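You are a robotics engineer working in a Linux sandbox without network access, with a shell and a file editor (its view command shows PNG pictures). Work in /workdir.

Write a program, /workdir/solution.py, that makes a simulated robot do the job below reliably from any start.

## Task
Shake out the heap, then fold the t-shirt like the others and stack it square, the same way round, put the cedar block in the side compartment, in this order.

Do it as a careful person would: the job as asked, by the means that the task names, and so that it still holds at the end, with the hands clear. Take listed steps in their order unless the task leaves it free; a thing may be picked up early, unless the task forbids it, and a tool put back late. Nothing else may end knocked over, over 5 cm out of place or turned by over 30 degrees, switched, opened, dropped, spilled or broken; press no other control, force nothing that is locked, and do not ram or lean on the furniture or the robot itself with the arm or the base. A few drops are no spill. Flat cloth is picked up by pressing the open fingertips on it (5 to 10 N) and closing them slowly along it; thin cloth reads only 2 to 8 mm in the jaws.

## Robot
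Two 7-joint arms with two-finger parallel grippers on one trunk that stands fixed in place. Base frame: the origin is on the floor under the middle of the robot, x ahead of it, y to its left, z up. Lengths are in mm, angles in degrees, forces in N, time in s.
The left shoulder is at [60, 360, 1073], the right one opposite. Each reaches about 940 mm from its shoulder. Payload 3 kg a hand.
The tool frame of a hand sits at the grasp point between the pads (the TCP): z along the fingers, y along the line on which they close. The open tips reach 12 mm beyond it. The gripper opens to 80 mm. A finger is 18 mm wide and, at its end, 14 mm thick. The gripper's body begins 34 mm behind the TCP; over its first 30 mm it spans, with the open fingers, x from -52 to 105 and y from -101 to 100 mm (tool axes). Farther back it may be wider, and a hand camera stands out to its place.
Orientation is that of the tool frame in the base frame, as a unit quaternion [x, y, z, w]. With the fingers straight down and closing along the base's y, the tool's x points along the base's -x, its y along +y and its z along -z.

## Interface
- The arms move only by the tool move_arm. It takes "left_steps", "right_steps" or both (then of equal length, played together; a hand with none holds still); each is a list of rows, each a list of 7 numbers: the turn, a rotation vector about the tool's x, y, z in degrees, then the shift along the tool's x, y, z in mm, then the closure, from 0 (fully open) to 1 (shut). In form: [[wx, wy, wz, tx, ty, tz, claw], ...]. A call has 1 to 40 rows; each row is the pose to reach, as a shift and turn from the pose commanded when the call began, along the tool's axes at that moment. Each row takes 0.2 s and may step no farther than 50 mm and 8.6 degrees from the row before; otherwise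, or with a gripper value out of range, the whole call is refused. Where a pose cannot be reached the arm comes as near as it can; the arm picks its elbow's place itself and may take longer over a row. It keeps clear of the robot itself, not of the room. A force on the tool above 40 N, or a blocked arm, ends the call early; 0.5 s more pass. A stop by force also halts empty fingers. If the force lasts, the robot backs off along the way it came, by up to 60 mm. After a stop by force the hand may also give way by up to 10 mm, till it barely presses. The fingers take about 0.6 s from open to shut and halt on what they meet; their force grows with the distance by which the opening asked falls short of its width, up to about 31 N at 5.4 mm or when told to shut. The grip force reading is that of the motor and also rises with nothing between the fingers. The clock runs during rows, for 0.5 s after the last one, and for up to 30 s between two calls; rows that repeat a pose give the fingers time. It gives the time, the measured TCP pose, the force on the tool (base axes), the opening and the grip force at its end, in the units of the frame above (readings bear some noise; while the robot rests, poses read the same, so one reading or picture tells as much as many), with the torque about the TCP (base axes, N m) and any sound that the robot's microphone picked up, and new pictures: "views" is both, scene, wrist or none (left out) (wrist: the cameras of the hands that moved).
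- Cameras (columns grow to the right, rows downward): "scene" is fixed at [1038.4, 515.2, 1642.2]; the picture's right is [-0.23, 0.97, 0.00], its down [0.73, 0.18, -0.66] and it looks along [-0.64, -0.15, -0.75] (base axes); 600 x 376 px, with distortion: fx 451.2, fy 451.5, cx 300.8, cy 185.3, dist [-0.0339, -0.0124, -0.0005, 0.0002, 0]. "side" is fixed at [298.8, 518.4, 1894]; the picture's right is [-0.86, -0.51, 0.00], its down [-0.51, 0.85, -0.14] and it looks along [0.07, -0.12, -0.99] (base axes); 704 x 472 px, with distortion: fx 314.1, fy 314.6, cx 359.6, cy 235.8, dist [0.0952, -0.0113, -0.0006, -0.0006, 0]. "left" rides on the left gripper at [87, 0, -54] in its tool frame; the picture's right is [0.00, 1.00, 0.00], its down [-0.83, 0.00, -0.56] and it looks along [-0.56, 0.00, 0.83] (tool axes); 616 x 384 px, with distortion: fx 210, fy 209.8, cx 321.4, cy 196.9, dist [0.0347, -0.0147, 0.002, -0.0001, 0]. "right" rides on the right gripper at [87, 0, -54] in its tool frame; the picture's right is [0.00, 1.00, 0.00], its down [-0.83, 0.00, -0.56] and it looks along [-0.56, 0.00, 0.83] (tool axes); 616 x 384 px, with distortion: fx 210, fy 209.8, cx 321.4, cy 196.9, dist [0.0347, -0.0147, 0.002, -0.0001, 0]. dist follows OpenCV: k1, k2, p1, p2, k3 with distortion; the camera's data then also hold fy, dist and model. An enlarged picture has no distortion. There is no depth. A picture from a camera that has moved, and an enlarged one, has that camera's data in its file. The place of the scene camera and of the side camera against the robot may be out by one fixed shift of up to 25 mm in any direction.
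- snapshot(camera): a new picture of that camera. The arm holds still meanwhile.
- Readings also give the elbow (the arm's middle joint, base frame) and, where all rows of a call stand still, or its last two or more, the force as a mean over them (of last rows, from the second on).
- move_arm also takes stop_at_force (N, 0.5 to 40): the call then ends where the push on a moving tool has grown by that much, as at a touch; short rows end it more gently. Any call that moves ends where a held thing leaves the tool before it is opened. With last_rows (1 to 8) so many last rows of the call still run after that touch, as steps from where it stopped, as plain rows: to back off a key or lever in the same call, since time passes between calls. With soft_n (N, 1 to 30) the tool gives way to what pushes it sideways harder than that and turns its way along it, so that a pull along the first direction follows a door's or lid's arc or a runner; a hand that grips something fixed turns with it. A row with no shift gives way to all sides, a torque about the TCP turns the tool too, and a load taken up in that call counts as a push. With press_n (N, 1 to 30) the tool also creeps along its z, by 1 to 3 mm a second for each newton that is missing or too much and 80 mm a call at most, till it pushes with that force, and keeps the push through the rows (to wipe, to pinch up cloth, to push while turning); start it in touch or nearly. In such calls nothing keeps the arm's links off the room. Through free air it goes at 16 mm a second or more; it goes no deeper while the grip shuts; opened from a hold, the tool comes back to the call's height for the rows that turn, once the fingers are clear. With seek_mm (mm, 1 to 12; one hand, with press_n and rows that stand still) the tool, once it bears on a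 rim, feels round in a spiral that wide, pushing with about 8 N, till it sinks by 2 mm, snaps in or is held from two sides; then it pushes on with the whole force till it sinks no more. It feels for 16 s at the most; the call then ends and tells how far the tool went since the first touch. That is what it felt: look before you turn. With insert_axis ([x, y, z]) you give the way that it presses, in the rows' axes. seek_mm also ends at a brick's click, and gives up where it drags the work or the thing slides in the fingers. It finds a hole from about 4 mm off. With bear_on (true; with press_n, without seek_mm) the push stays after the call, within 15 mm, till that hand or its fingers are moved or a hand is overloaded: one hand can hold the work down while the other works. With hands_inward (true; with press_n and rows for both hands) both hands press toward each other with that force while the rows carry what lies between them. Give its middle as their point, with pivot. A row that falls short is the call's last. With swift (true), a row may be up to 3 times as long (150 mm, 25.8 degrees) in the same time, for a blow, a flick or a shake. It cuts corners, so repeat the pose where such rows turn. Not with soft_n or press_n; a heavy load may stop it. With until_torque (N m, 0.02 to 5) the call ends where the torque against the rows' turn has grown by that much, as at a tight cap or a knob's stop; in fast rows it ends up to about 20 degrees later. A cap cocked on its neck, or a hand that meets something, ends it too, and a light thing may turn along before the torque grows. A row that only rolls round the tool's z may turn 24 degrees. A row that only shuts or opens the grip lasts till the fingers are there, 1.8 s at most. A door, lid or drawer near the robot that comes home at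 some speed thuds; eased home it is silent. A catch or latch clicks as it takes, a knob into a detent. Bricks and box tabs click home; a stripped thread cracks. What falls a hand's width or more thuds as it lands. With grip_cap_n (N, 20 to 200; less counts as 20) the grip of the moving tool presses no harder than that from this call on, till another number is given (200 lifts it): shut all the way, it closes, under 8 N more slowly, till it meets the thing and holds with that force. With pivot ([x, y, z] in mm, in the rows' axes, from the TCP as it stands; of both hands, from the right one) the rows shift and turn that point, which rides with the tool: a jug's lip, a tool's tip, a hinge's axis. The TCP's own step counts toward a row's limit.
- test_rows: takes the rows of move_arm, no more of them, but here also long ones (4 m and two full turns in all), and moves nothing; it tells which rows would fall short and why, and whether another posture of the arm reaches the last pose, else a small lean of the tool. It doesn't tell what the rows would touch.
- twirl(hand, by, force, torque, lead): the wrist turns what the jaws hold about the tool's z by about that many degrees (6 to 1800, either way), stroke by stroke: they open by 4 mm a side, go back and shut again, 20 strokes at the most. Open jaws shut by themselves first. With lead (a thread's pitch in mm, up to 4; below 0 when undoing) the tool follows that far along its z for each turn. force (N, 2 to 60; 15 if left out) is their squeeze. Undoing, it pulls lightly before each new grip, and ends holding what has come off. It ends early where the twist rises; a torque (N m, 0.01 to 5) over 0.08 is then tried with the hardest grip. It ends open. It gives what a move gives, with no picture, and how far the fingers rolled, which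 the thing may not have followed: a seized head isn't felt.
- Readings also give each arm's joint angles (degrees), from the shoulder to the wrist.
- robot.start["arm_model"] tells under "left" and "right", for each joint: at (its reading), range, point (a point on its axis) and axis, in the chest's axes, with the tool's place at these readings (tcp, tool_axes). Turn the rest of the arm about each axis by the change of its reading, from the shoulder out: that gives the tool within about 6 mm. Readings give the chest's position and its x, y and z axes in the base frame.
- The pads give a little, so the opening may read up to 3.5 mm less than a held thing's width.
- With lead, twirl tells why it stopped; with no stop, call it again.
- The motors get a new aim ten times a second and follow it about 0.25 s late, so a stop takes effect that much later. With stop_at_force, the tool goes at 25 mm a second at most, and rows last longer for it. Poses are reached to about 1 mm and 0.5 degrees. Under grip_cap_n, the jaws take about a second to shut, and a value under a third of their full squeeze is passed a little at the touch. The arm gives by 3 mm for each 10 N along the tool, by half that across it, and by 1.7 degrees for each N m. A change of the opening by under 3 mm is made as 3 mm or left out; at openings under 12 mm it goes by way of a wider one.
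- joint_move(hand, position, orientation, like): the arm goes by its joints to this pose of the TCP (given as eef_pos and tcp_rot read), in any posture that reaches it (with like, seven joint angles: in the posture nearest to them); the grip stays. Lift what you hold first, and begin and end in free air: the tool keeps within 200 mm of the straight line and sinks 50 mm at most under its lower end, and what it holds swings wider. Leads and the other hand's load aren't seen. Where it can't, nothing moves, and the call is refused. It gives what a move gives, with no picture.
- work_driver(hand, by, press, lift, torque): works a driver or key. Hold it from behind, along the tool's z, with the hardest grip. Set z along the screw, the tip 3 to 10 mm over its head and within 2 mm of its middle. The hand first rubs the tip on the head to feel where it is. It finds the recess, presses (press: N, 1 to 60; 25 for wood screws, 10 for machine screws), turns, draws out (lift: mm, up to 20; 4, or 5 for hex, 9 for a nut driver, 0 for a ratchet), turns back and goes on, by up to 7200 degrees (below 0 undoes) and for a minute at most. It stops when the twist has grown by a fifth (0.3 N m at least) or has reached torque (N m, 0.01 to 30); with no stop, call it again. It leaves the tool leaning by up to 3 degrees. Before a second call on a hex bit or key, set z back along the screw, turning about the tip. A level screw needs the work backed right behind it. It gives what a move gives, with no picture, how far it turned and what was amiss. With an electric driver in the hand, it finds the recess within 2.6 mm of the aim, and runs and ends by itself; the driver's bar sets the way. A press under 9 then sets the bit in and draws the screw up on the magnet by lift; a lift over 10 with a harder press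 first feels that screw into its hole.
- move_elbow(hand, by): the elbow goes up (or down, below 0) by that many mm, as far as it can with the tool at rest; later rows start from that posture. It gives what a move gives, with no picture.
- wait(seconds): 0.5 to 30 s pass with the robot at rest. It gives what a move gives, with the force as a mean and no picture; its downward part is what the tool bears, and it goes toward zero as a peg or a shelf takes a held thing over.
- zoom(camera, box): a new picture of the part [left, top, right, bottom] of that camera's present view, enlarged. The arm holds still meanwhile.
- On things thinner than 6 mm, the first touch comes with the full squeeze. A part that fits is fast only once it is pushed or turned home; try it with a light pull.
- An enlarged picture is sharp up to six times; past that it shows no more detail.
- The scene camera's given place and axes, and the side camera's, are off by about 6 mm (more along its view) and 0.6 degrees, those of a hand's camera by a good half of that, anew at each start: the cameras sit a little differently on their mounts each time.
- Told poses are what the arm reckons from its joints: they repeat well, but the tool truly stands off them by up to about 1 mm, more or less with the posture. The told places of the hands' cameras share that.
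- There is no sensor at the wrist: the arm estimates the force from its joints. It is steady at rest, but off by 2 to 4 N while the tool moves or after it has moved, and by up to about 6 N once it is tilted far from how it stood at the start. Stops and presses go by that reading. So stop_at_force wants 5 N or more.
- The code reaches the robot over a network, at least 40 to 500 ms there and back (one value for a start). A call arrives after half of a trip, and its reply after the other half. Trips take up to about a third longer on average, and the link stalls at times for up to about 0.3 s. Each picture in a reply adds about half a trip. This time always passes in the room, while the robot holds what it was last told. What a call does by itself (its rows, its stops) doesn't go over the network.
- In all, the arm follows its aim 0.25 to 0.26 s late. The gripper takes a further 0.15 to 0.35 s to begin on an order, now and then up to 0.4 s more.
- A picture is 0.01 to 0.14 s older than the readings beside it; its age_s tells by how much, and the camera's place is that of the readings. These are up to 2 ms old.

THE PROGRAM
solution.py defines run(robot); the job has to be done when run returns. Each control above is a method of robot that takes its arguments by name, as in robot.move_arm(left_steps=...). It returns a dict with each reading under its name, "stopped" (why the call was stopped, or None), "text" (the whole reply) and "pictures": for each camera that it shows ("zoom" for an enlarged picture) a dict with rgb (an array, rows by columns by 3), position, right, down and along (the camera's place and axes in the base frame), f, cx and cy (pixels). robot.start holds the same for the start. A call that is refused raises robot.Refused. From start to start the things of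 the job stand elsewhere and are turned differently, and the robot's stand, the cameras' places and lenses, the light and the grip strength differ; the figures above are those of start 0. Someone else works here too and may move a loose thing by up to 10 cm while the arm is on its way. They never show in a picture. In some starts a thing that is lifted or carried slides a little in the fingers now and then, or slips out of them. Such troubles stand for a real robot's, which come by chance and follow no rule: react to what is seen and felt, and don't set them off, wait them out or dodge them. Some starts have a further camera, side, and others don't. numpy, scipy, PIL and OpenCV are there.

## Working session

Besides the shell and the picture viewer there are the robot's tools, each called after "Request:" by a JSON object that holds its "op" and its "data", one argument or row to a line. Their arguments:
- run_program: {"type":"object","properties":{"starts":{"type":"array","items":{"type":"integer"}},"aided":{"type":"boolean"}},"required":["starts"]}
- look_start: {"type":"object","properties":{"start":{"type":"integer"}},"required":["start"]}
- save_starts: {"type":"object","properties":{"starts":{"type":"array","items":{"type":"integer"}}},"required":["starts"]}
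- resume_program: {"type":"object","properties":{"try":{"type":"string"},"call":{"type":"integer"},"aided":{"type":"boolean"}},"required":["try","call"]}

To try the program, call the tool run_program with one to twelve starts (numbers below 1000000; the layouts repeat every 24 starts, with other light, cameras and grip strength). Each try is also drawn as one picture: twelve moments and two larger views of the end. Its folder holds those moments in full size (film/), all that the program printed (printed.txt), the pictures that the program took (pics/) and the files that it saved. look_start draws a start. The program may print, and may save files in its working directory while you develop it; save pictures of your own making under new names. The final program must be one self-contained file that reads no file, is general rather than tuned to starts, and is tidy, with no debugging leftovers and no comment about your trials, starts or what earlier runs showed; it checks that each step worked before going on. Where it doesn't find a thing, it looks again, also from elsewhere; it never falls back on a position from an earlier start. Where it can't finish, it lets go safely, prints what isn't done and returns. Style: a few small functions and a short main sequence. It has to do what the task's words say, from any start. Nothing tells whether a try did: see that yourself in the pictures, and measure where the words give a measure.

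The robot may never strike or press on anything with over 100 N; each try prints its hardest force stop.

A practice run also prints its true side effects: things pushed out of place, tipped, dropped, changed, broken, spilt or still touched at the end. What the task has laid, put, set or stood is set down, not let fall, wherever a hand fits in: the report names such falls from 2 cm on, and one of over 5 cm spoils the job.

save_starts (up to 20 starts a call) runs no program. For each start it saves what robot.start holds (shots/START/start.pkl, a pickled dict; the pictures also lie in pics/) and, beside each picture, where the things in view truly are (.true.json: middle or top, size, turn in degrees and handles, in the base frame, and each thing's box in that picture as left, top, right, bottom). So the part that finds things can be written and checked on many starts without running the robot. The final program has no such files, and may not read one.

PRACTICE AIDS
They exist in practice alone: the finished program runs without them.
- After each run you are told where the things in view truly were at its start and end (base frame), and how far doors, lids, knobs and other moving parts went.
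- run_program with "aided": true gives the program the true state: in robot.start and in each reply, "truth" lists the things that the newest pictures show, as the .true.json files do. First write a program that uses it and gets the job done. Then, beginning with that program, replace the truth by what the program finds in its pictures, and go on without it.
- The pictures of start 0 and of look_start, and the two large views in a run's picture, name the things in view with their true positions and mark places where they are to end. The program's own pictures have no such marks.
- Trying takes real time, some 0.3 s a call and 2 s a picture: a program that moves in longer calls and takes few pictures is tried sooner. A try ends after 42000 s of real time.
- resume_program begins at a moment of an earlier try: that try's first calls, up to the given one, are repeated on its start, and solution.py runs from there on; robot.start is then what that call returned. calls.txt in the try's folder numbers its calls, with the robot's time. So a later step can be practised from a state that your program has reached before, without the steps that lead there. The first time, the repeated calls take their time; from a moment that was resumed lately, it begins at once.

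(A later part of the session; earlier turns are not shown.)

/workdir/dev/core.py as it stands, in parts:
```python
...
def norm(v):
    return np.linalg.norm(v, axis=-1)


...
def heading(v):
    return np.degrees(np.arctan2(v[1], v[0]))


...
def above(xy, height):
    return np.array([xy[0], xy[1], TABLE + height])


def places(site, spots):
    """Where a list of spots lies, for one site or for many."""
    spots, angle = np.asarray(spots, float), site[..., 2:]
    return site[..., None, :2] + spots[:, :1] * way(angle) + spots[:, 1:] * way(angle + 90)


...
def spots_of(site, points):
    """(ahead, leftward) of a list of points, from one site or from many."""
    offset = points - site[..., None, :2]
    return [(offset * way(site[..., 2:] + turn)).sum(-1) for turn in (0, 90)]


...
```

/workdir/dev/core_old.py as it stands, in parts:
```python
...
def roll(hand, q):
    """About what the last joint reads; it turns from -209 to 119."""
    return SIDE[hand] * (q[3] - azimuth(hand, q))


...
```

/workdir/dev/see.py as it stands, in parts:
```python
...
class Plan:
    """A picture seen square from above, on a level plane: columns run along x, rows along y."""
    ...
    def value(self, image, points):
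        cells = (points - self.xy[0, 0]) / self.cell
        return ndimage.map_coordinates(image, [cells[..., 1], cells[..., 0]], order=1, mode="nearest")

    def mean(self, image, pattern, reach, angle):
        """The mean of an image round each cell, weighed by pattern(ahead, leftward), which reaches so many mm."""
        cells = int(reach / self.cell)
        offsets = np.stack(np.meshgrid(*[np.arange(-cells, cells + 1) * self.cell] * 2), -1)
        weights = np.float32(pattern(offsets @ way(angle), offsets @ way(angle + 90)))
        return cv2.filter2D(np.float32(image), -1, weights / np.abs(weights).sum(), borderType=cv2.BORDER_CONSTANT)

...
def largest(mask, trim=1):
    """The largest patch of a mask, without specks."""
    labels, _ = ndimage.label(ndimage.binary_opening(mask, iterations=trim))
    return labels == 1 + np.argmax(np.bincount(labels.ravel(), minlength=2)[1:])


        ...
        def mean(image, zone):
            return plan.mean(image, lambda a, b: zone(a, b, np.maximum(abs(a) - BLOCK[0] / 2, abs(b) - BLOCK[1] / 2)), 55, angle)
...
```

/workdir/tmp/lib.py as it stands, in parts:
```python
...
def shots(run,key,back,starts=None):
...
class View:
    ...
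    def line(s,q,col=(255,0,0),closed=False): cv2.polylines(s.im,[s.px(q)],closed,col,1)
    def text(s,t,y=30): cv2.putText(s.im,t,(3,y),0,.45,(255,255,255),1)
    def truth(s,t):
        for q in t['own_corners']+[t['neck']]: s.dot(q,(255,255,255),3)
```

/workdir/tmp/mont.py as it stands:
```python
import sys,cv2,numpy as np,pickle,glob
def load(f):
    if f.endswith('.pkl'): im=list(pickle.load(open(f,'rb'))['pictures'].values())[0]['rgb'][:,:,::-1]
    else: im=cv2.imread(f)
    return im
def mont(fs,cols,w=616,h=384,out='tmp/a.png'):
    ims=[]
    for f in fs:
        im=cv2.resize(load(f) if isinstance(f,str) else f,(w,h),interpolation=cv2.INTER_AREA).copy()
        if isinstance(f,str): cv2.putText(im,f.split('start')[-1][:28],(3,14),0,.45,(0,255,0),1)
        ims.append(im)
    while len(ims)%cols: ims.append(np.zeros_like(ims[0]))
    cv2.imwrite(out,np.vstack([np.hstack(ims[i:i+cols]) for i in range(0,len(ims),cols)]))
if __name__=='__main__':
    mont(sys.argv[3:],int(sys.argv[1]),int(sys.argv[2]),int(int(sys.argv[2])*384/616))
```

View /workdir/tmp/a.png

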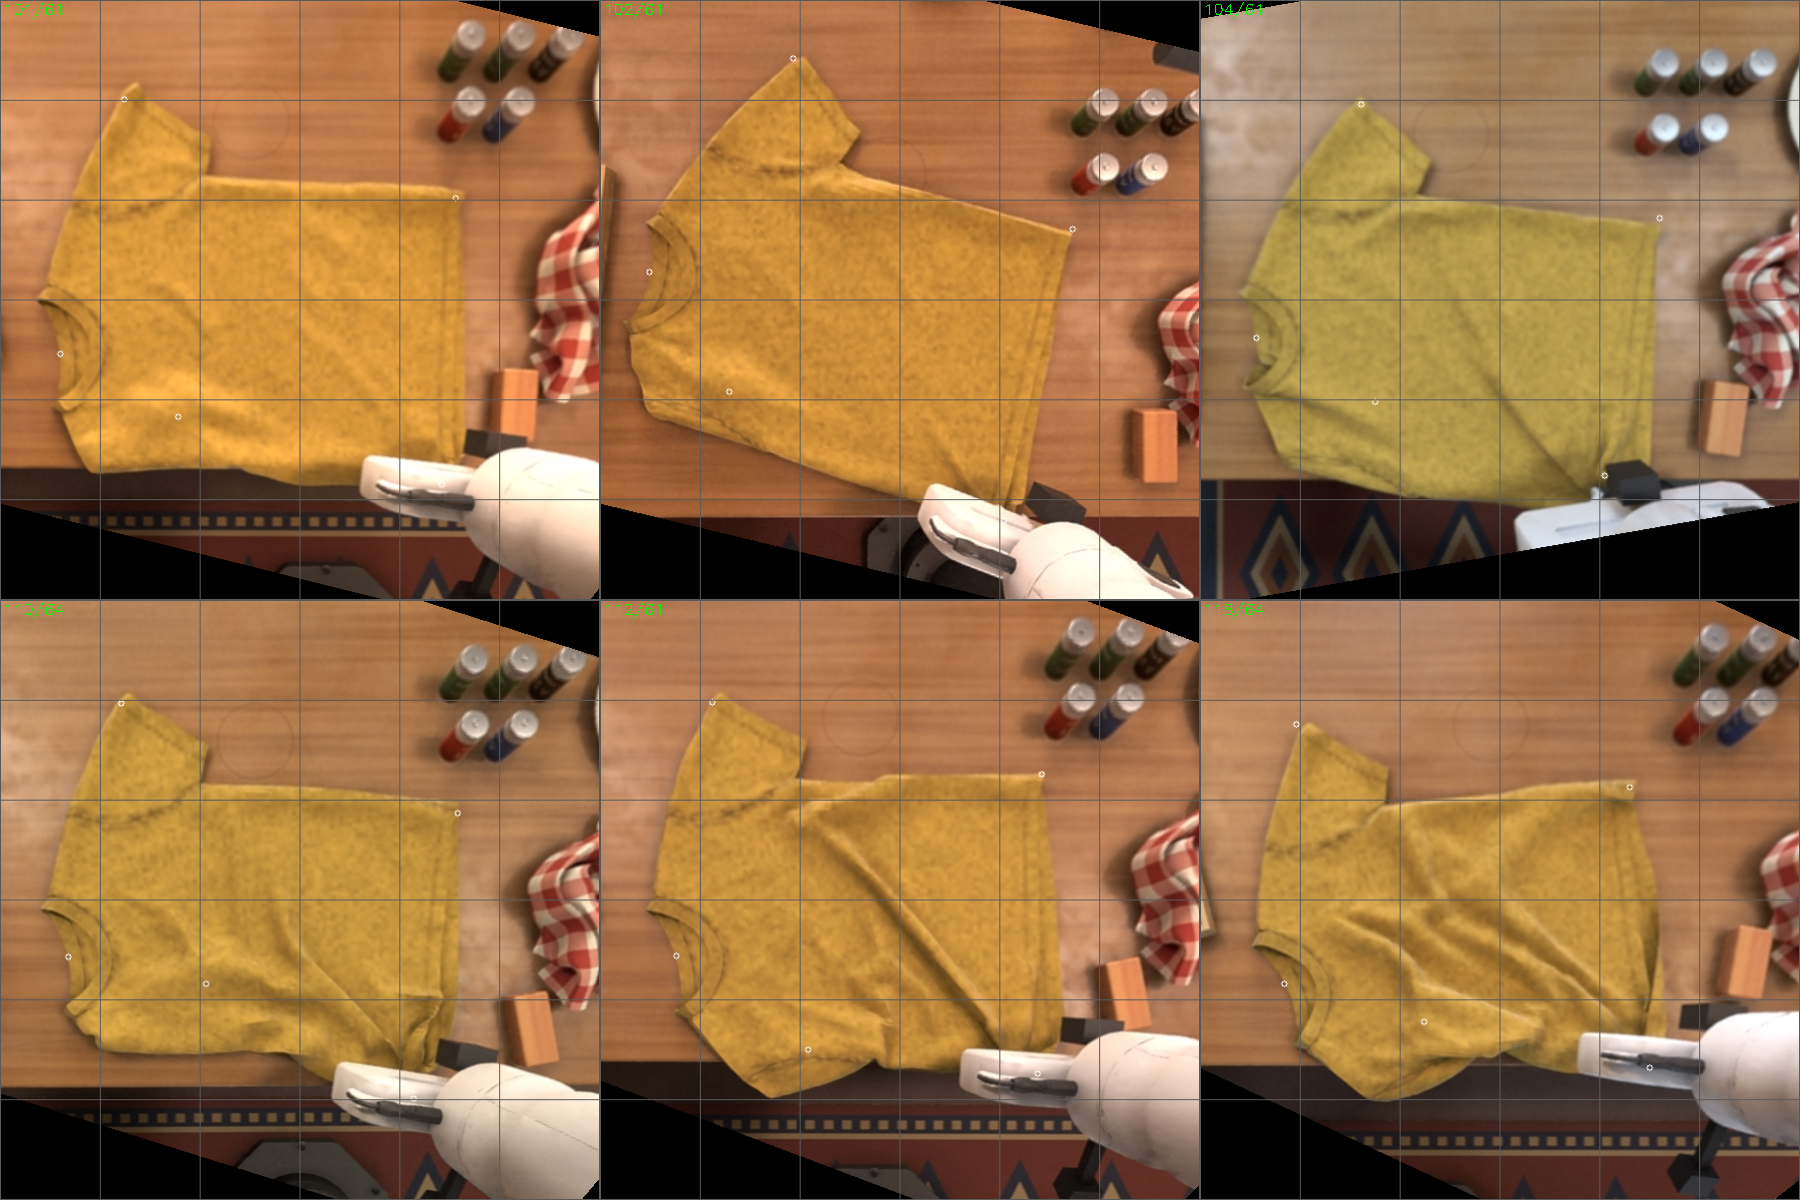

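```bash
cd /workdir && cat > tmp/v2.py <<'E'
from lib import *
def outline(plan,colour='yellow'):
    mask=ndimage.binary_fill_holes(largest(getattr(plan,colour),2))
    c=max(cv2.findContours(np.uint8(mask),cv2.RETR_EXTERNAL,cv2.CHAIN_APPROX_NONE)[0],key=len)[:,0]
    return plan.xy[c[:,1],c[:,0]]
def notches(edge):
    hull=np.sort(cv2.convexHull(np.float32(edge),returnPoints=False).ravel()); out=[]
    for i,j in zip(hull,np.roll(hull,-1)):
        part=np.roll(edge,-i,0)[:(j-i)%len(edge)+1]; w=norm(part[-1]-part[0])
        site=np.array([*(part[0]+part[-1])/2,heading(part[-1]-part[0])+90])
        d=-spots_of(site,part)[0]
        if 70<w<140 and d.max()>7: out.append((site,w,d.max()))
    return out
def band(plan,site,w):
    log=np.log(plan.rgb.mean(-1)+6); dark=cv2.GaussianBlur(log,(0,0),4/plan.cell)-cv2.GaussianBlur(log,(0,0),1.2/plan.cell); t=np.radians(np.arange(-60,61,3)); best=[]
    for d in range(30,80,2):
        best.append(max(np.median(plan.value(dark,places(site,np.c_[-d*np.cos(t)**p,s+w/2*k*np.sin(t)]))) for p in (1,) for k in(.8,.9,1,1.1) for s in (-6,0,6)))
    return np.array(best)
ims=[]
for key,back,z in(('flat',2,4),('strip',2,12),('stack',2,60)):
  for name,pic,t,l in shots('014',key,back,[97,101,102,104,110,112,118]):
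    c=np.mean(t['own_corners'],0); pl=Plan(pic,above(c,z),330,1.5); e=outline(pl); N=notches(e)
    v=View(pic,above(t['neck'],z),120,300,name); v.truth(t); v.line(e,(0,255,0))
    for i,(s,w,d) in enumerate(N):
        v.line(places(s,[(0,-w/2),(0,0),(15,0),(0,0),(0,w/2)]),(255,0,0)); b=band(pl,s,w); v.text(f'{w:.0f} {d:.0f} e{norm(s[:2]-t["neck"][:2]):.0f} {b.max()*1000:.0f}@{30+2*b.argmax()}',30+15*i)
    ims.append(v.im)
mont(ims,6,300,300)
E
python tmp/v2.py
```

```text
(no output)
```

View /workdir/tmp/a.png

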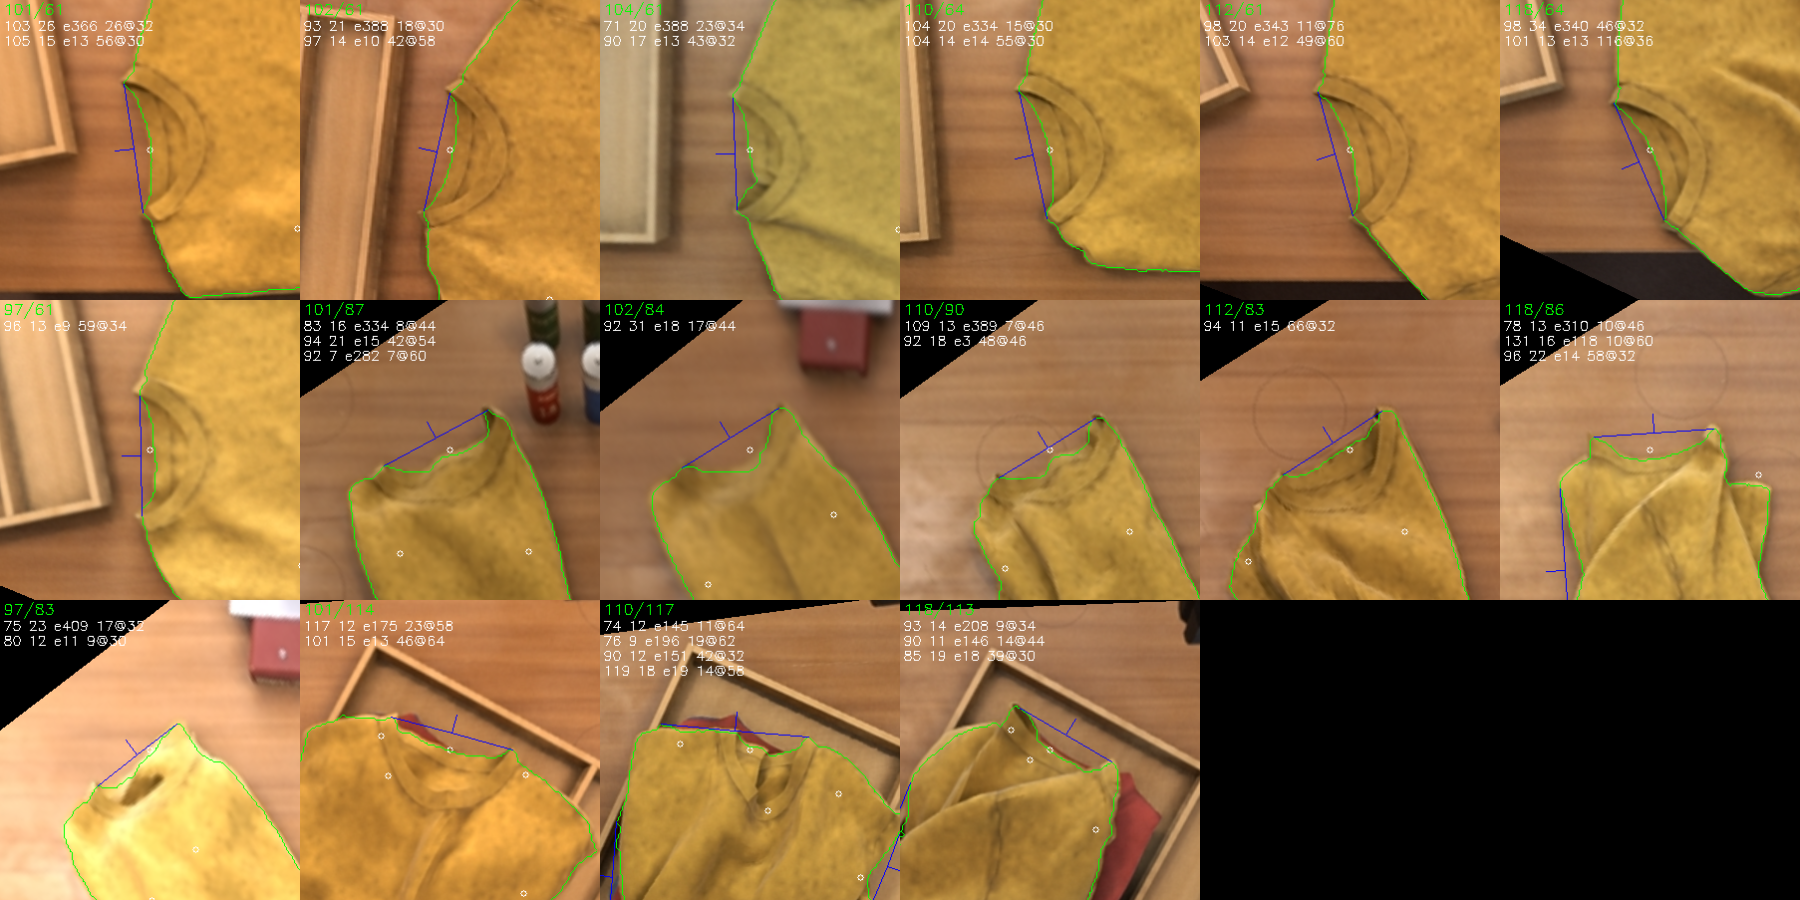

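```bash
cd /workdir && ls && wc -l dev/*.py && cat build.sh && cat dev/core.py
```

```text
build.sh
dev
log.txt
pics
runs
shots
solution.py
start0
tmp
  277 dev/core.py
  286 dev/core_old.py
   48 dev/d1.py
   18 dev/d2.py
   30 dev/dbg.py
   19 dev/e1.py
   28 dev/e2.py
   57 dev/e3.py
   91 dev/e4.py
   43 dev/e5.py
   40 dev/e6.py
   22 dev/e7.py
   48 dev/ex.py
  552 dev/job.py
   27 dev/kin.py
   78 dev/lib0.py
  165 dev/see.py
 1829 total
cd /workdir; cat dev/core.py dev/see.py dev/dbg.py dev/job.py $1 > solution.py
"""Shake out a t-shirt, fold it, stack it on the pile and put the cedar block away.

Lengths are in mm and angles in degrees, in the base frame; heights count from the table top.
A hand's pose is the vector [x, y, z, yaw, lean_x, lean_y, claw]: yaw is the heading in which its
camera looks, and the lean is the level direction in which its fingers point, times their angle
from straight down. A site is [x, y, heading]; a spot is (ahead, leftward) from a site.
"""
from contextlib import suppress

import cv2
import numpy as np
from scipy import ndimage
from scipy.spatial.transform import Rotation

TABLE = 780.0
TRAY_HEIGHT, TRAY_FLOOR, TRAY_WALL, COMPARTMENT = 22, 5, 146, 113
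PILE_HEIGHT = 46
BLOCK = (70, 34, 22)

HANDS = ("left", "right")
SIDE = {"left": 1, "right": -1}
OTHER = {"left": "right", "right": "left"}
SHOULDER = {h: np.array([60.0, 360.0 * SIDE[h], 1073.0]) for h in HANDS}
MAX_SPAN = 700.0
CAMERA = np.array([87, 0, -54])
HAND_CORNERS = np.array([[x, y, z] for x, w, z in ((-32, 101, -34), (32, 101, -34), (105, 30, -38), (-52, 25, -34))
                         for y in (-w, w)], float)
OPEN, PINCH, LOOSE, SHUT = 0.0, 0.5, 0.7, 1.0


class Failure(Exception):
    """A step did not work."""


# ---------------------------------------------------------------- geometry

def norm(v):
    return np.linalg.norm(v, axis=-1)


def unit(v):
    return np.asarray(v, float) / np.maximum(norm(v), 1e-9)[..., None]


def way(angle):
    return np.stack([np.cos(np.radians(angle)), np.sin(np.radians(angle))], -1)


def heading(v):
    return np.degrees(np.arctan2(v[1], v[0]))


def wrap(angle, period=360):
    return (angle + period / 2) % period - period / 2


def above(xy, height):
    return np.array([xy[0], xy[1], TABLE + height])


def places(site, spots):
    """Where a list of spots lies, for one site or for many."""
    spots, angle = np.asarray(spots, float), site[..., 2:]
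    return site[..., None, :2] + spots[:, :1] * way(angle) + spots[:, 1:] * way(angle + 90)


def place(site, ahead, aside=0):
    return places(site, [(ahead, aside)])[..., 0, :]


def spots_of(site, points):
    """(ahead, leftward) of a list of points, from one site or from many."""
    offset = points - site[..., None, :2]
    return [(offset * way(site[..., 2:] + turn)).sum(-1) for turn in (0, 90)]


def grid(ahead, aside):
    return [(a, b) for a in np.linspace(*ahead, 8) for b in np.linspace(*aside, 6)]


def outside(site, ahead, aside, points):
    """How far points lie outside a rectangle of spots."""
    a, b = spots_of(site, points)
    return np.max([min(ahead) - a, a - max(ahead), min(aside) - b, b - max(aside)], 0)


# ---------------------------------------------------------------- poses

def pose(point, yaw, lean=(0, 0), claw=OPEN):
    return np.array([*point, yaw, *lean, claw], float)


def shifted(q, by=(0, 0, 0), claw=None):
    return pose(q[:3] + by, q[3], q[4:6], q[6] if claw is None else claw)


def rotation(q):
    lean = cv2.Rodrigues(np.radians([q[5], -q[4], 0.0]))[0]
    (c, s) = way(q[3])
    return lean @ np.array([[-c, -s, 0], [-s, c, 0], [0, 0, -1]])


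def radius(hand, point):
    return norm(np.asarray(point)[..., :2] - SHOULDER[hand][:2])


def azimuth(hand, point):
    return heading(point[:2] - SHOULDER[hand][:2])


def span(hand, q):
    """Distance from the shoulder to the wrist's middle."""
    fingers = rotation(q)[:, 2]
    flange = q[:3] - 207 * fingers - SHOULDER[hand]
    along = flange @ fingers
    return np.hypot(along, norm(flange - along * fingers) - 88)


def feasible_yaw(hand, point, yaw):
    """The nearest yaw that the last joint allows."""
    out = azimuth(hand, point)
    return out + SIDE[hand] * np.clip(SIDE[hand] * (yaw - out), -180, 90)


def posture(hand, q):
    """Joint angles that reach about this pose with the elbow straight up."""
    fingers = rotation(q)[:, 2]
    flange = q[:3] - 207 * fingers - SHOULDER[hand]
    tilt = q[4:6] @ unit(flange[:2])
    wrist = np.array([norm(flange[:2]), flange[2]]) - 88 * way(tilt)
    far = np.clip(norm(wrist), 200, 718)
    upper = 75.4 - heading(wrist) - np.degrees(np.arccos((far ** 2 - 47624) / (653.2 * far)))
    elbow = 206.8 - np.degrees(np.arccos((260960 - far ** 2) / 256577))
    return [-SIDE[hand] * heading(flange), upper, 0, elbow, 0, 180 - upper - elbow + tilt,
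            SIDE[hand] * (q[3] - azimuth(hand, q))]


def reaching(hand, point, yaw, floor=0):
    """The holding pose at a point that leans outward no more than it must, drawn in if it is too far off."""
    out = way(azimuth(hand, point))
    for pull in range(0, 400, 5):
        for angle in range(3, int(45 + (point[2] - TABLE) / 6), 3):
            q = pose(point - [*(out * pull), 0], feasible_yaw(hand, point, yaw), out * angle, SHUT)
            q[2] = max(q[2], TABLE + floor + 8 - (HAND_CORNERS @ rotation(q)[2]).min())
            if span(hand, q) < MAX_SPAN:
                return q
    raise Failure("a place is out of reach")


def gripping(hand, point, closing, yaw_wish, twist=90, tilts=range(-36, 25, 3)):
    """The pose whose fingertips come down level at a point and close along a heading, give or take a twist."""
    options = []
    for off in range(-twist, twist + 1, 10):
        for yaw in wrap(closing + 90, 180) + off + np.arange(-360, 361, 180):
            for tilt in tilts if abs(feasible_yaw(hand, point, yaw) - yaw) < 10 else ():
                q = pose(point, yaw, way(yaw) * tilt, PINCH)
                if span(hand, q) < MAX_SPAN:
                    options.append((2 * abs(off) + abs(tilt) + 0.4 * abs(wrap(yaw - yaw_wish)), q))
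    if not options:
        raise Failure("a place to grip is out of reach")
    return min(options, key=lambda option: option[0])[1]


def viewing(hand, target, height, yaw=None):
    """The pose whose camera looks at a point from as nearly overhead as the arm reaches."""
    out = way(azimuth(hand, target))
    yaw = azimuth(hand, target) if yaw is None else feasible_yaw(hand, target, yaw)
    for back in range(int(min(radius(hand, target) - 400, 0)), 900, 15):
        q = pose((0, 0, 0), yaw, out * np.degrees(np.arctan2(back, height)) - 21 * way(yaw))
        q[:3] = target + [*(-out * back), height] - rotation(q) @ CAMERA
        if span(hand, q) < MAX_SPAN - 15:
            return q
    raise Failure("a place is too far off to look at")


# ---------------------------------------------------------------- motion

class Arms:
    """The robot, moved through lists of poses."""

    def __init__(self, robot):
        self.robot, self.reply = robot, robot.start
        self.claw = {h: OPEN if robot.start[h + "_opening"] > 12 else SHUT for h in HANDS}
        self.lens = {h: robot.snapshot(camera=h)["pictures"][h] for h in HANDS}

    def __getitem__(self, hand):
        """The hand's measured pose."""
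        point = np.array(self.reply[hand + "_eef_pos"], float)
        axes = Rotation.from_quat(self.reply[hand + "_tcp_rot"]).as_matrix()
        lean = unit(axes[:2, 2]) * np.degrees(np.arctan2(norm(axes[:2, 2]), -axes[2, 2]))
        upright = rotation(pose(point, 0, lean)).T @ axes
        guess = azimuth(hand, point) + SIDE[hand] * self.reply[hand + "_joint angles"][6]
        return pose(point, guess + wrap(-heading(upright[:, 0]) - guess), lean, self.claw[hand])

    def opening(self, hand):
        return self.reply[hand + "_opening"]

    def holds(self, hand):
        return self.claw[hand] == SHUT and self.opening(hand) > 0.9

    def grip(self, hands, claw):
        """Open or shut the fingers and move nothing else."""
        self.reply = self.robot.move_arm(**{h + "_steps": [[0, 0, 0, 0, 0, 0, claw]] for h in hands})
        self.claw.update(dict.fromkeys(hands, claw))

    def play(self, paths, **options):
        """Run equally long lists of up to 40 poses, one a row. Returns why they were stopped, if so."""
        steps = {}
        for hand, path in paths.items():
            now = self[hand]
            axes = rotation(now)
            steps[hand + "_steps"] = [[*Rotation.from_matrix(axes.T @ rotation(q)).as_rotvec(degrees=True).tolist(),
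                                       *((q[:3] - now[:3]) @ axes).tolist(), float(q[6])] for q in path]
        self.reply = self.robot.move_arm(**steps, **options)
        self.claw.update({hand: path[-1][6] for hand, path in paths.items()})
        return self.reply["stopped"]

    def move(self, goals, step=45.0, **options):
        """Take each hand through its list of poses, all in step. Returns True if a touch ended the move."""
        hands = list(goals)
        stops = np.stack([goals[h] for h in hands], 1)
        if step > 48:
            options["swift"] = True
        for _ in range(4):
            rows, legs = [np.array([self[h] for h in hands])], []
            for leg, stop in enumerate(stops):
                change = stop - rows[-1]
                size = np.maximum(norm(change[:, :3]), 5.7 * (abs(change[:, 3]) + norm(change[:, 4:6])) * min(step / 30, 1))
                part = np.linspace(rows[-1], stop, int(size.max() / step) + 2)[1:]
                part[:, :, 6] = stop[:, 6]
                rows += list(part)
                legs += [leg] * len(part)
            rows = np.array(rows[1:41])
            stopped = self.play(dict(zip(hands, rows.swapaxes(0, 1))), **options)
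            if stopped and "stop_at_force" in options:
                return True
            if stopped:
                raise Failure(stopped)
            miss = norm(np.concatenate([rows, stops[-1:]])[:, :, :4] - [self[h][:4] for h in hands]).max(1)
            if miss[-1] < 10 and len(legs) <= 40:
                return False
            stops = stops[legs[np.argmin(miss[:-1])]:]
        raise Failure("an arm could not get where it was to go")

    def go(self, hand, q):
        """Take an empty hand to a pose in free air, by the joints if it has to turn far or its elbow has sunk."""
        joints = self.reply[hand + "_joint angles"]
        if abs(q[3] - self[hand][3]) > 70 or abs(joints[2] * np.sin(np.radians(joints[1]))) > 12:
            try:
                self.reply = self.robot.joint_move(
                    hand=hand, position=q[:3].tolist(), like=[float(a) for a in posture(hand, q)],
                    orientation=Rotation.from_matrix(rotation(q)).as_quat().tolist())
                if norm(self[hand][:3] - q[:3]) < 10 and self.claw[hand] == q[6]:
                    return
            except self.robot.Refused:
                pass
        self.move({hand: [q]}, step=90)

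    def let_go(self, hands):
        """Open the fingers a little, and fully once they are clear."""
        self.grip(hands, LOOSE)
        self.move({h: [shifted(self[h], (0, 0, 60)), shifted(self[h], (0, 0, 125), OPEN)] for h in hands})

    def photo(self, hand, centre=None, size=0):
        """A picture from a hand's camera, enlarged round a circle if one is given."""
        if centre is None:
            return self.robot.snapshot(camera=hand)["pictures"][hand]
        q = self[hand]
        axes = rotation(q)
        camera = dict(self.lens[hand], position=q[:3] + axes @ CAMERA,
                      right=axes[:, 1], down=axes @ [-0.83, 0, -0.56], along=axes @ [-0.56, 0, 0.83])
        pixels = project(camera, [centre + [*(way(a) * size), 0] for a in range(0, 360, 30)])
        frame = np.array(camera["rgb"].shape[1::-1])
        half = frame * np.clip((np.ptp(pixels, axis=0) / frame).max(), 0.17, 1) / 2
        middle = np.clip((pixels.min(0) + pixels.max(0)) / 2, half, frame - half)
        box = np.round([*(middle - half), *(middle + half)]).astype(int).tolist()
        return self.robot.zoom(camera=hand, box=box)["pictures"]["zoom"]
```

```bash
cd /workdir && cat dev/see.py && cat dev/dbg.py
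```

```text
# ---------------------------------------------------------------- seeing

def project(picture, points):
    """Pixel places of points in a picture; far outside it for those behind the camera."""
    ray = np.asarray(points, float) - picture["position"]
    depth = np.maximum(ray @ picture["along"], 1e-3)
    x, y = ray @ picture["right"] / depth, ray @ picture["down"] / depth
    k1, k2, p1, p2 = picture.get("dist", (0, 0, 0, 0))[:4]
    r = np.minimum(x * x + y * y, 3.2)
    gain = 1 + k1 * r + k2 * r * r
    x, y = x * gain + 2 * p1 * x * y + p2 * (r + 2 * x * x), y * gain + p1 * (r + 2 * y * y) + 2 * p2 * x * y
    return np.stack([picture["cx"] + picture["f"] * x, picture["cy"] + picture.get("fy", picture["f"]) * y], -1)


class Plan:
    """A picture seen square from above, on a level plane: columns run along x, rows along y."""

    def __init__(self, picture, centre, half_size, cell=2.0):
        counts = np.int32(np.ones(2) * half_size / cell)
        self.cell = cell
        self.xy = centre[:2] + cell * np.stack(np.meshgrid(*(np.arange(-n, n + 1) for n in counts)), -1)
        pixels = project(picture, np.dstack([self.xy, np.full(self.xy.shape[:2], centre[2])])).astype(np.float32)
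        self.seen = ((pixels > 1) & (pixels < np.array(picture["rgb"].shape[1::-1]) - 2)).all(-1)
        self.rgb = np.float32(cv2.remap(picture["rgb"], pixels, None, cv2.INTER_LINEAR, borderMode=cv2.BORDER_REPLICATE))
        red, green, blue = np.moveaxis(cv2.GaussianBlur(self.rgb, (0, 0), 0.8) + 6, -1, 0)
        self.tint = np.log(green * green / (red * blue))
        self.yellow = self.seen & (self.tint > 0.28) & (red >= green) & (red > 40)
        self.red = self.seen & (self.tint < -0.25) & (red > 1.45 * green)
        self.wood = (self.seen & (abs(self.tint - 0.04) < 0.22) & (red > 55) & (green > 1.02 * blue)
                     & (red > 1.08 * green) & (red < 2 * green))

    def shade(self, scale):
        """Brightness against the surroundings within so many mm."""
        log = np.log(self.rgb.mean(-1) + 6)
        return np.clip(log - cv2.GaussianBlur(log, (0, 0), scale / self.cell), -0.2, 0.2) * self.seen

    def edges(self):
        """How sharply the colour changes, as a share of itself in a mm."""
        log = cv2.GaussianBlur(np.log(self.rgb + 12), (0, 0), 0.7)
        return np.hypot(*np.gradient(log, axis=(0, 1))).max(-1) / self.cell

    def value(self, image, points):
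        cells = (points - self.xy[0, 0]) / self.cell
        return ndimage.map_coordinates(image, [cells[..., 1], cells[..., 0]], order=1, mode="nearest")

    def mean(self, image, pattern, reach, angle):
        """The mean of an image round each cell, weighed by pattern(ahead, leftward), which reaches so many mm."""
        cells = int(reach / self.cell)
        offsets = np.stack(np.meshgrid(*[np.arange(-cells, cells + 1) * self.cell] * 2), -1)
        weights = np.float32(pattern(offsets @ way(angle), offsets @ way(angle + 90)))
        return cv2.filter2D(np.float32(image), -1, weights / np.abs(weights).sum(), borderType=cv2.BORDER_CONSTANT)

    def match(self, score, angles, allowed):
        """The highest of the images score(angle) on the allowed cells, and its site."""
        best = (-np.inf, np.zeros(3))
        for angle in angles:
            scores = np.where(allowed, score(angle), -np.inf)
            at = np.unravel_index(np.argmax(scores), scores.shape)
            if scores[at] > best[0]:
                best = (scores[at], np.array([*self.xy[at], angle]))
        return best


def largest(mask, trim=1):
    """The largest patch of a mask, without specks."""
    labels, _ = ndimage.label(ndimage.binary_opening(mask, iterations=trim))
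    return labels == 1 + np.argmax(np.bincount(labels.ravel(), minlength=2)[1:])


def distance_inside(mask, cell):
    return (ndimage.distance_transform_edt(mask) - ndimage.distance_transform_edt(~mask)) * cell


def oblong(points, angle):
    """The site, length and width of the smallest rectangle round points, lengthwise near a heading."""
    middle, size, turn = cv2.minAreaRect(np.float32(points))
    quarters = round((angle - turn) / 90)
    return np.array([*middle, turn + 90 * quarters]), size[quarters % 2], size[1 - quarters % 2]


def stripe(distance, width):
    """Weights for a stripe against its two sides."""
    return (1 - (distance / width) ** 2) * np.exp(-(distance / width) ** 2 / 2)


def collar_pattern(ahead, aside):
    """The darker, ribbed band of the front neckline, about the middle of the neck."""
    slope = 104 * aside / 56 ** 2
    return -stripe((ahead + 50 - 52 * (aside / 56) ** 2) / np.hypot(1, slope), 7) * (ahead < -14)


def shirt_pattern(ahead, aside):
    """The body of a flat shirt, collar ahead, against its surroundings; the sleeves may lie anyhow."""
    top = 205 - 0.27 * abs(abs(aside) - 57)
    out = np.max([abs(aside) - 150, -200 - ahead, ahead - top], 0)
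    sleeve = (abs(aside) > 150) & (ahead > 35) & (ahead < top)
    return np.where(out < 0, 1, np.where(sleeve, 0.1, -1.5 * (out < 45)))


def tray_pattern(ahead, aside):
    """The tray's bright rim and the wall of its side compartment, which lies ahead."""
    return (stripe(np.maximum(abs(ahead), abs(aside)) - TRAY_WALL, 4)
            + stripe(ahead - 2 * COMPARTMENT + TRAY_WALL, 4) * (abs(aside) < 135))


def find_cloth(picture, centre, size):
    """The points where the shirt lies round a place."""
    plan = Plan(picture, centre, size)
    points = plan.xy[ndimage.binary_fill_holes(largest(plan.yellow, 2))]
    if len(points) < 500:
        raise Failure("the shirt is not where it was")
    return points


def find_collar(picture, near, angles, colour="yellow"):
    """How plainly a front neckline shows near a point, and its site."""
    plan = Plan(picture, near, 130, 1.5)
    image = plan.shade(15) * ndimage.binary_erosion(ndimage.binary_closing(getattr(plan, colour), iterations=3), iterations=4)
    return plan.match(lambda a: plan.mean(image, collar_pattern, 80, a), angles, norm(plan.xy - near[:2]) < 40)


def find_flat_shirt(picture, near):
    """How well a flat shirt fits what lies round a point, from -1 to 1, and its site."""
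    plan = Plan(picture, near, 420, 5)
    image = np.where(largest(plan.yellow), 1, -1)
    return plan.match(lambda a: plan.mean(image, shirt_pattern, 320, a), range(0, 360, 2), norm(plan.xy - near[:2]) < 120)


def find_tray(picture, near, angles):
    """The tray's site, heading for its side compartment."""
    plan = Plan(picture, above(near, TRAY_HEIGHT), 340)
    image = plan.shade(12)
    for _ in range(2):
        score, site = plan.match(lambda a: plan.mean(image, tray_pattern, 230, a), angles, norm(plan.xy - near[:2]) < 150)
        angles = site[2] + np.arange(-2, 2.1, 0.5)
    note("tray", round(score, 3), site)
    if score < 0.06:
        raise Failure("the tray is not where it was")
    return site


def find_pile(picture, tray):
    """The site of the pile's top shirt, heading for its collar."""
    plan = Plan(picture, above(tray, PILE_HEIGHT - 6), 240, 1.5)
    points = plan.xy[largest(plan.red, 3)]
    if len(points) < 9000:
        raise Failure("the pile is not on the tray")
    ends = [oblong(points, tray[2] + turn)[0] for turn in (90, -90)]
    return max(ends, key=lambda end: find_collar(picture, above(place(end, 92), PILE_HEIGHT - 6), [end[2]], "red")[0])


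def find_block(plan, allowed, angles):
    """How much like the block the likest thing is, and its site: a reddish, wooden oblong with an edge all round."""
    edge, redness = np.minimum(plan.edges() * 25, 1), np.clip(-plan.tint, -0.2, 0.15)

    def score(angle):
        def mean(image, zone):
            return plan.mean(image, lambda a, b: zone(a, b, np.maximum(abs(a) - BLOCK[0] / 2, abs(b) - BLOCK[1] / 2)), 55, angle)
        sides = [mean(edge, lambda a, b, out: np.exp(-(out / 2.5) ** 2) * (norm(np.dstack([(a - x) / 30, (b - y) / 14])) < 1))
                 for x, y in ((45, 0), (-45, 0), (0, 17), (0, -17))]
        return ((np.min(sides, 0) + np.mean(sides, 0)) / 2 - 2 * mean(edge + ~plan.wood, lambda a, b, out: out < -6)
                + 3 * (mean(redness, lambda a, b, out: out < -3) - mean(redness, lambda a, b, out: abs(out - 9) < 5)))
    return plan.match(score, angles, allowed & (ndimage.distance_transform_edt(plan.wood) * plan.cell > 9))


# ---------------------------------------------------------------- development aids
import os, pickle, time, traceback
np.set_printoptions(precision=1, suppress=True, linewidth=200)
LOG = open('log.txt', 'a')
def note(*a):
    LOG.write(' '.join(str(x) for x in a).replace('np.float32','').replace('np.float64','').replace('array','') + '\n'); LOG.flush()
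try: START = int(os.getcwd().split('start')[-1].split('_')[0])
except ValueError: START = -1
FILM = True
class Spy:
    def __init__(s, robot):
        s.r = robot; s.start = robot.start; s.Refused = robot.Refused; s.n = 0; s.truth = {}; s.t0 = time.time()
    def __getattr__(s, name):
        def call(**k):
            s.n += 1
            rows = k.get('left_steps') or k.get('right_steps') or []
            if name == 'move_arm' and FILM and len(rows) > 2 and 'press_n' not in k and any(k.get(h + '_steps', [[0]])[0][-1] == 1 for h in HANDS): k['views'] = 'scene'
            r = getattr(s.r, name)(**k)
            for t in r.get('truth') or []: s.truth[t['name']] = t
            if r.get('pictures'):
                if 'views' not in k: pickle.dump({k2: v for k2, v in r.items()}, open(f'{s.n:03d}_{k.get("camera", "m")}{"z" if name == "zoom" else ""}.pkl', 'wb'))
                t = next((t for t in r.get('truth') or [] if t['name'] == 'yellow t-shirt'), None)
                note(f'  #{s.n} {name} {k.get("camera")}', *([np.int32(t['own_corners']).tolist(), np.int32(t['neck']), t['lies_open'], t['top_z']] if t else []))
            if 'left_eef_pos' in r:
                rows = len(k.get('left_steps') or k.get('right_steps') or [])
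                note(f'  #{s.n} t={r["time"]} ({time.time() - s.t0:.0f}) {rows or name}', *[f'{h[0].upper()}{np.round(r[h + "_eef_pos"]).astype(int)} F{np.round(r[h + "_ft_force"]).astype(int)} o{r[h + "_opening"]} j{np.round(r[h + "_joint angles"]).astype(int)}' for h in HANDS if h + '_steps' in k or k.get('hand') == h], (r['stopped'] or '')[:110], *[l[:160] for l in r['text'].splitlines() if 'short' in l or 'thud' in l or 'sound' in l])
            return r
        return call
```

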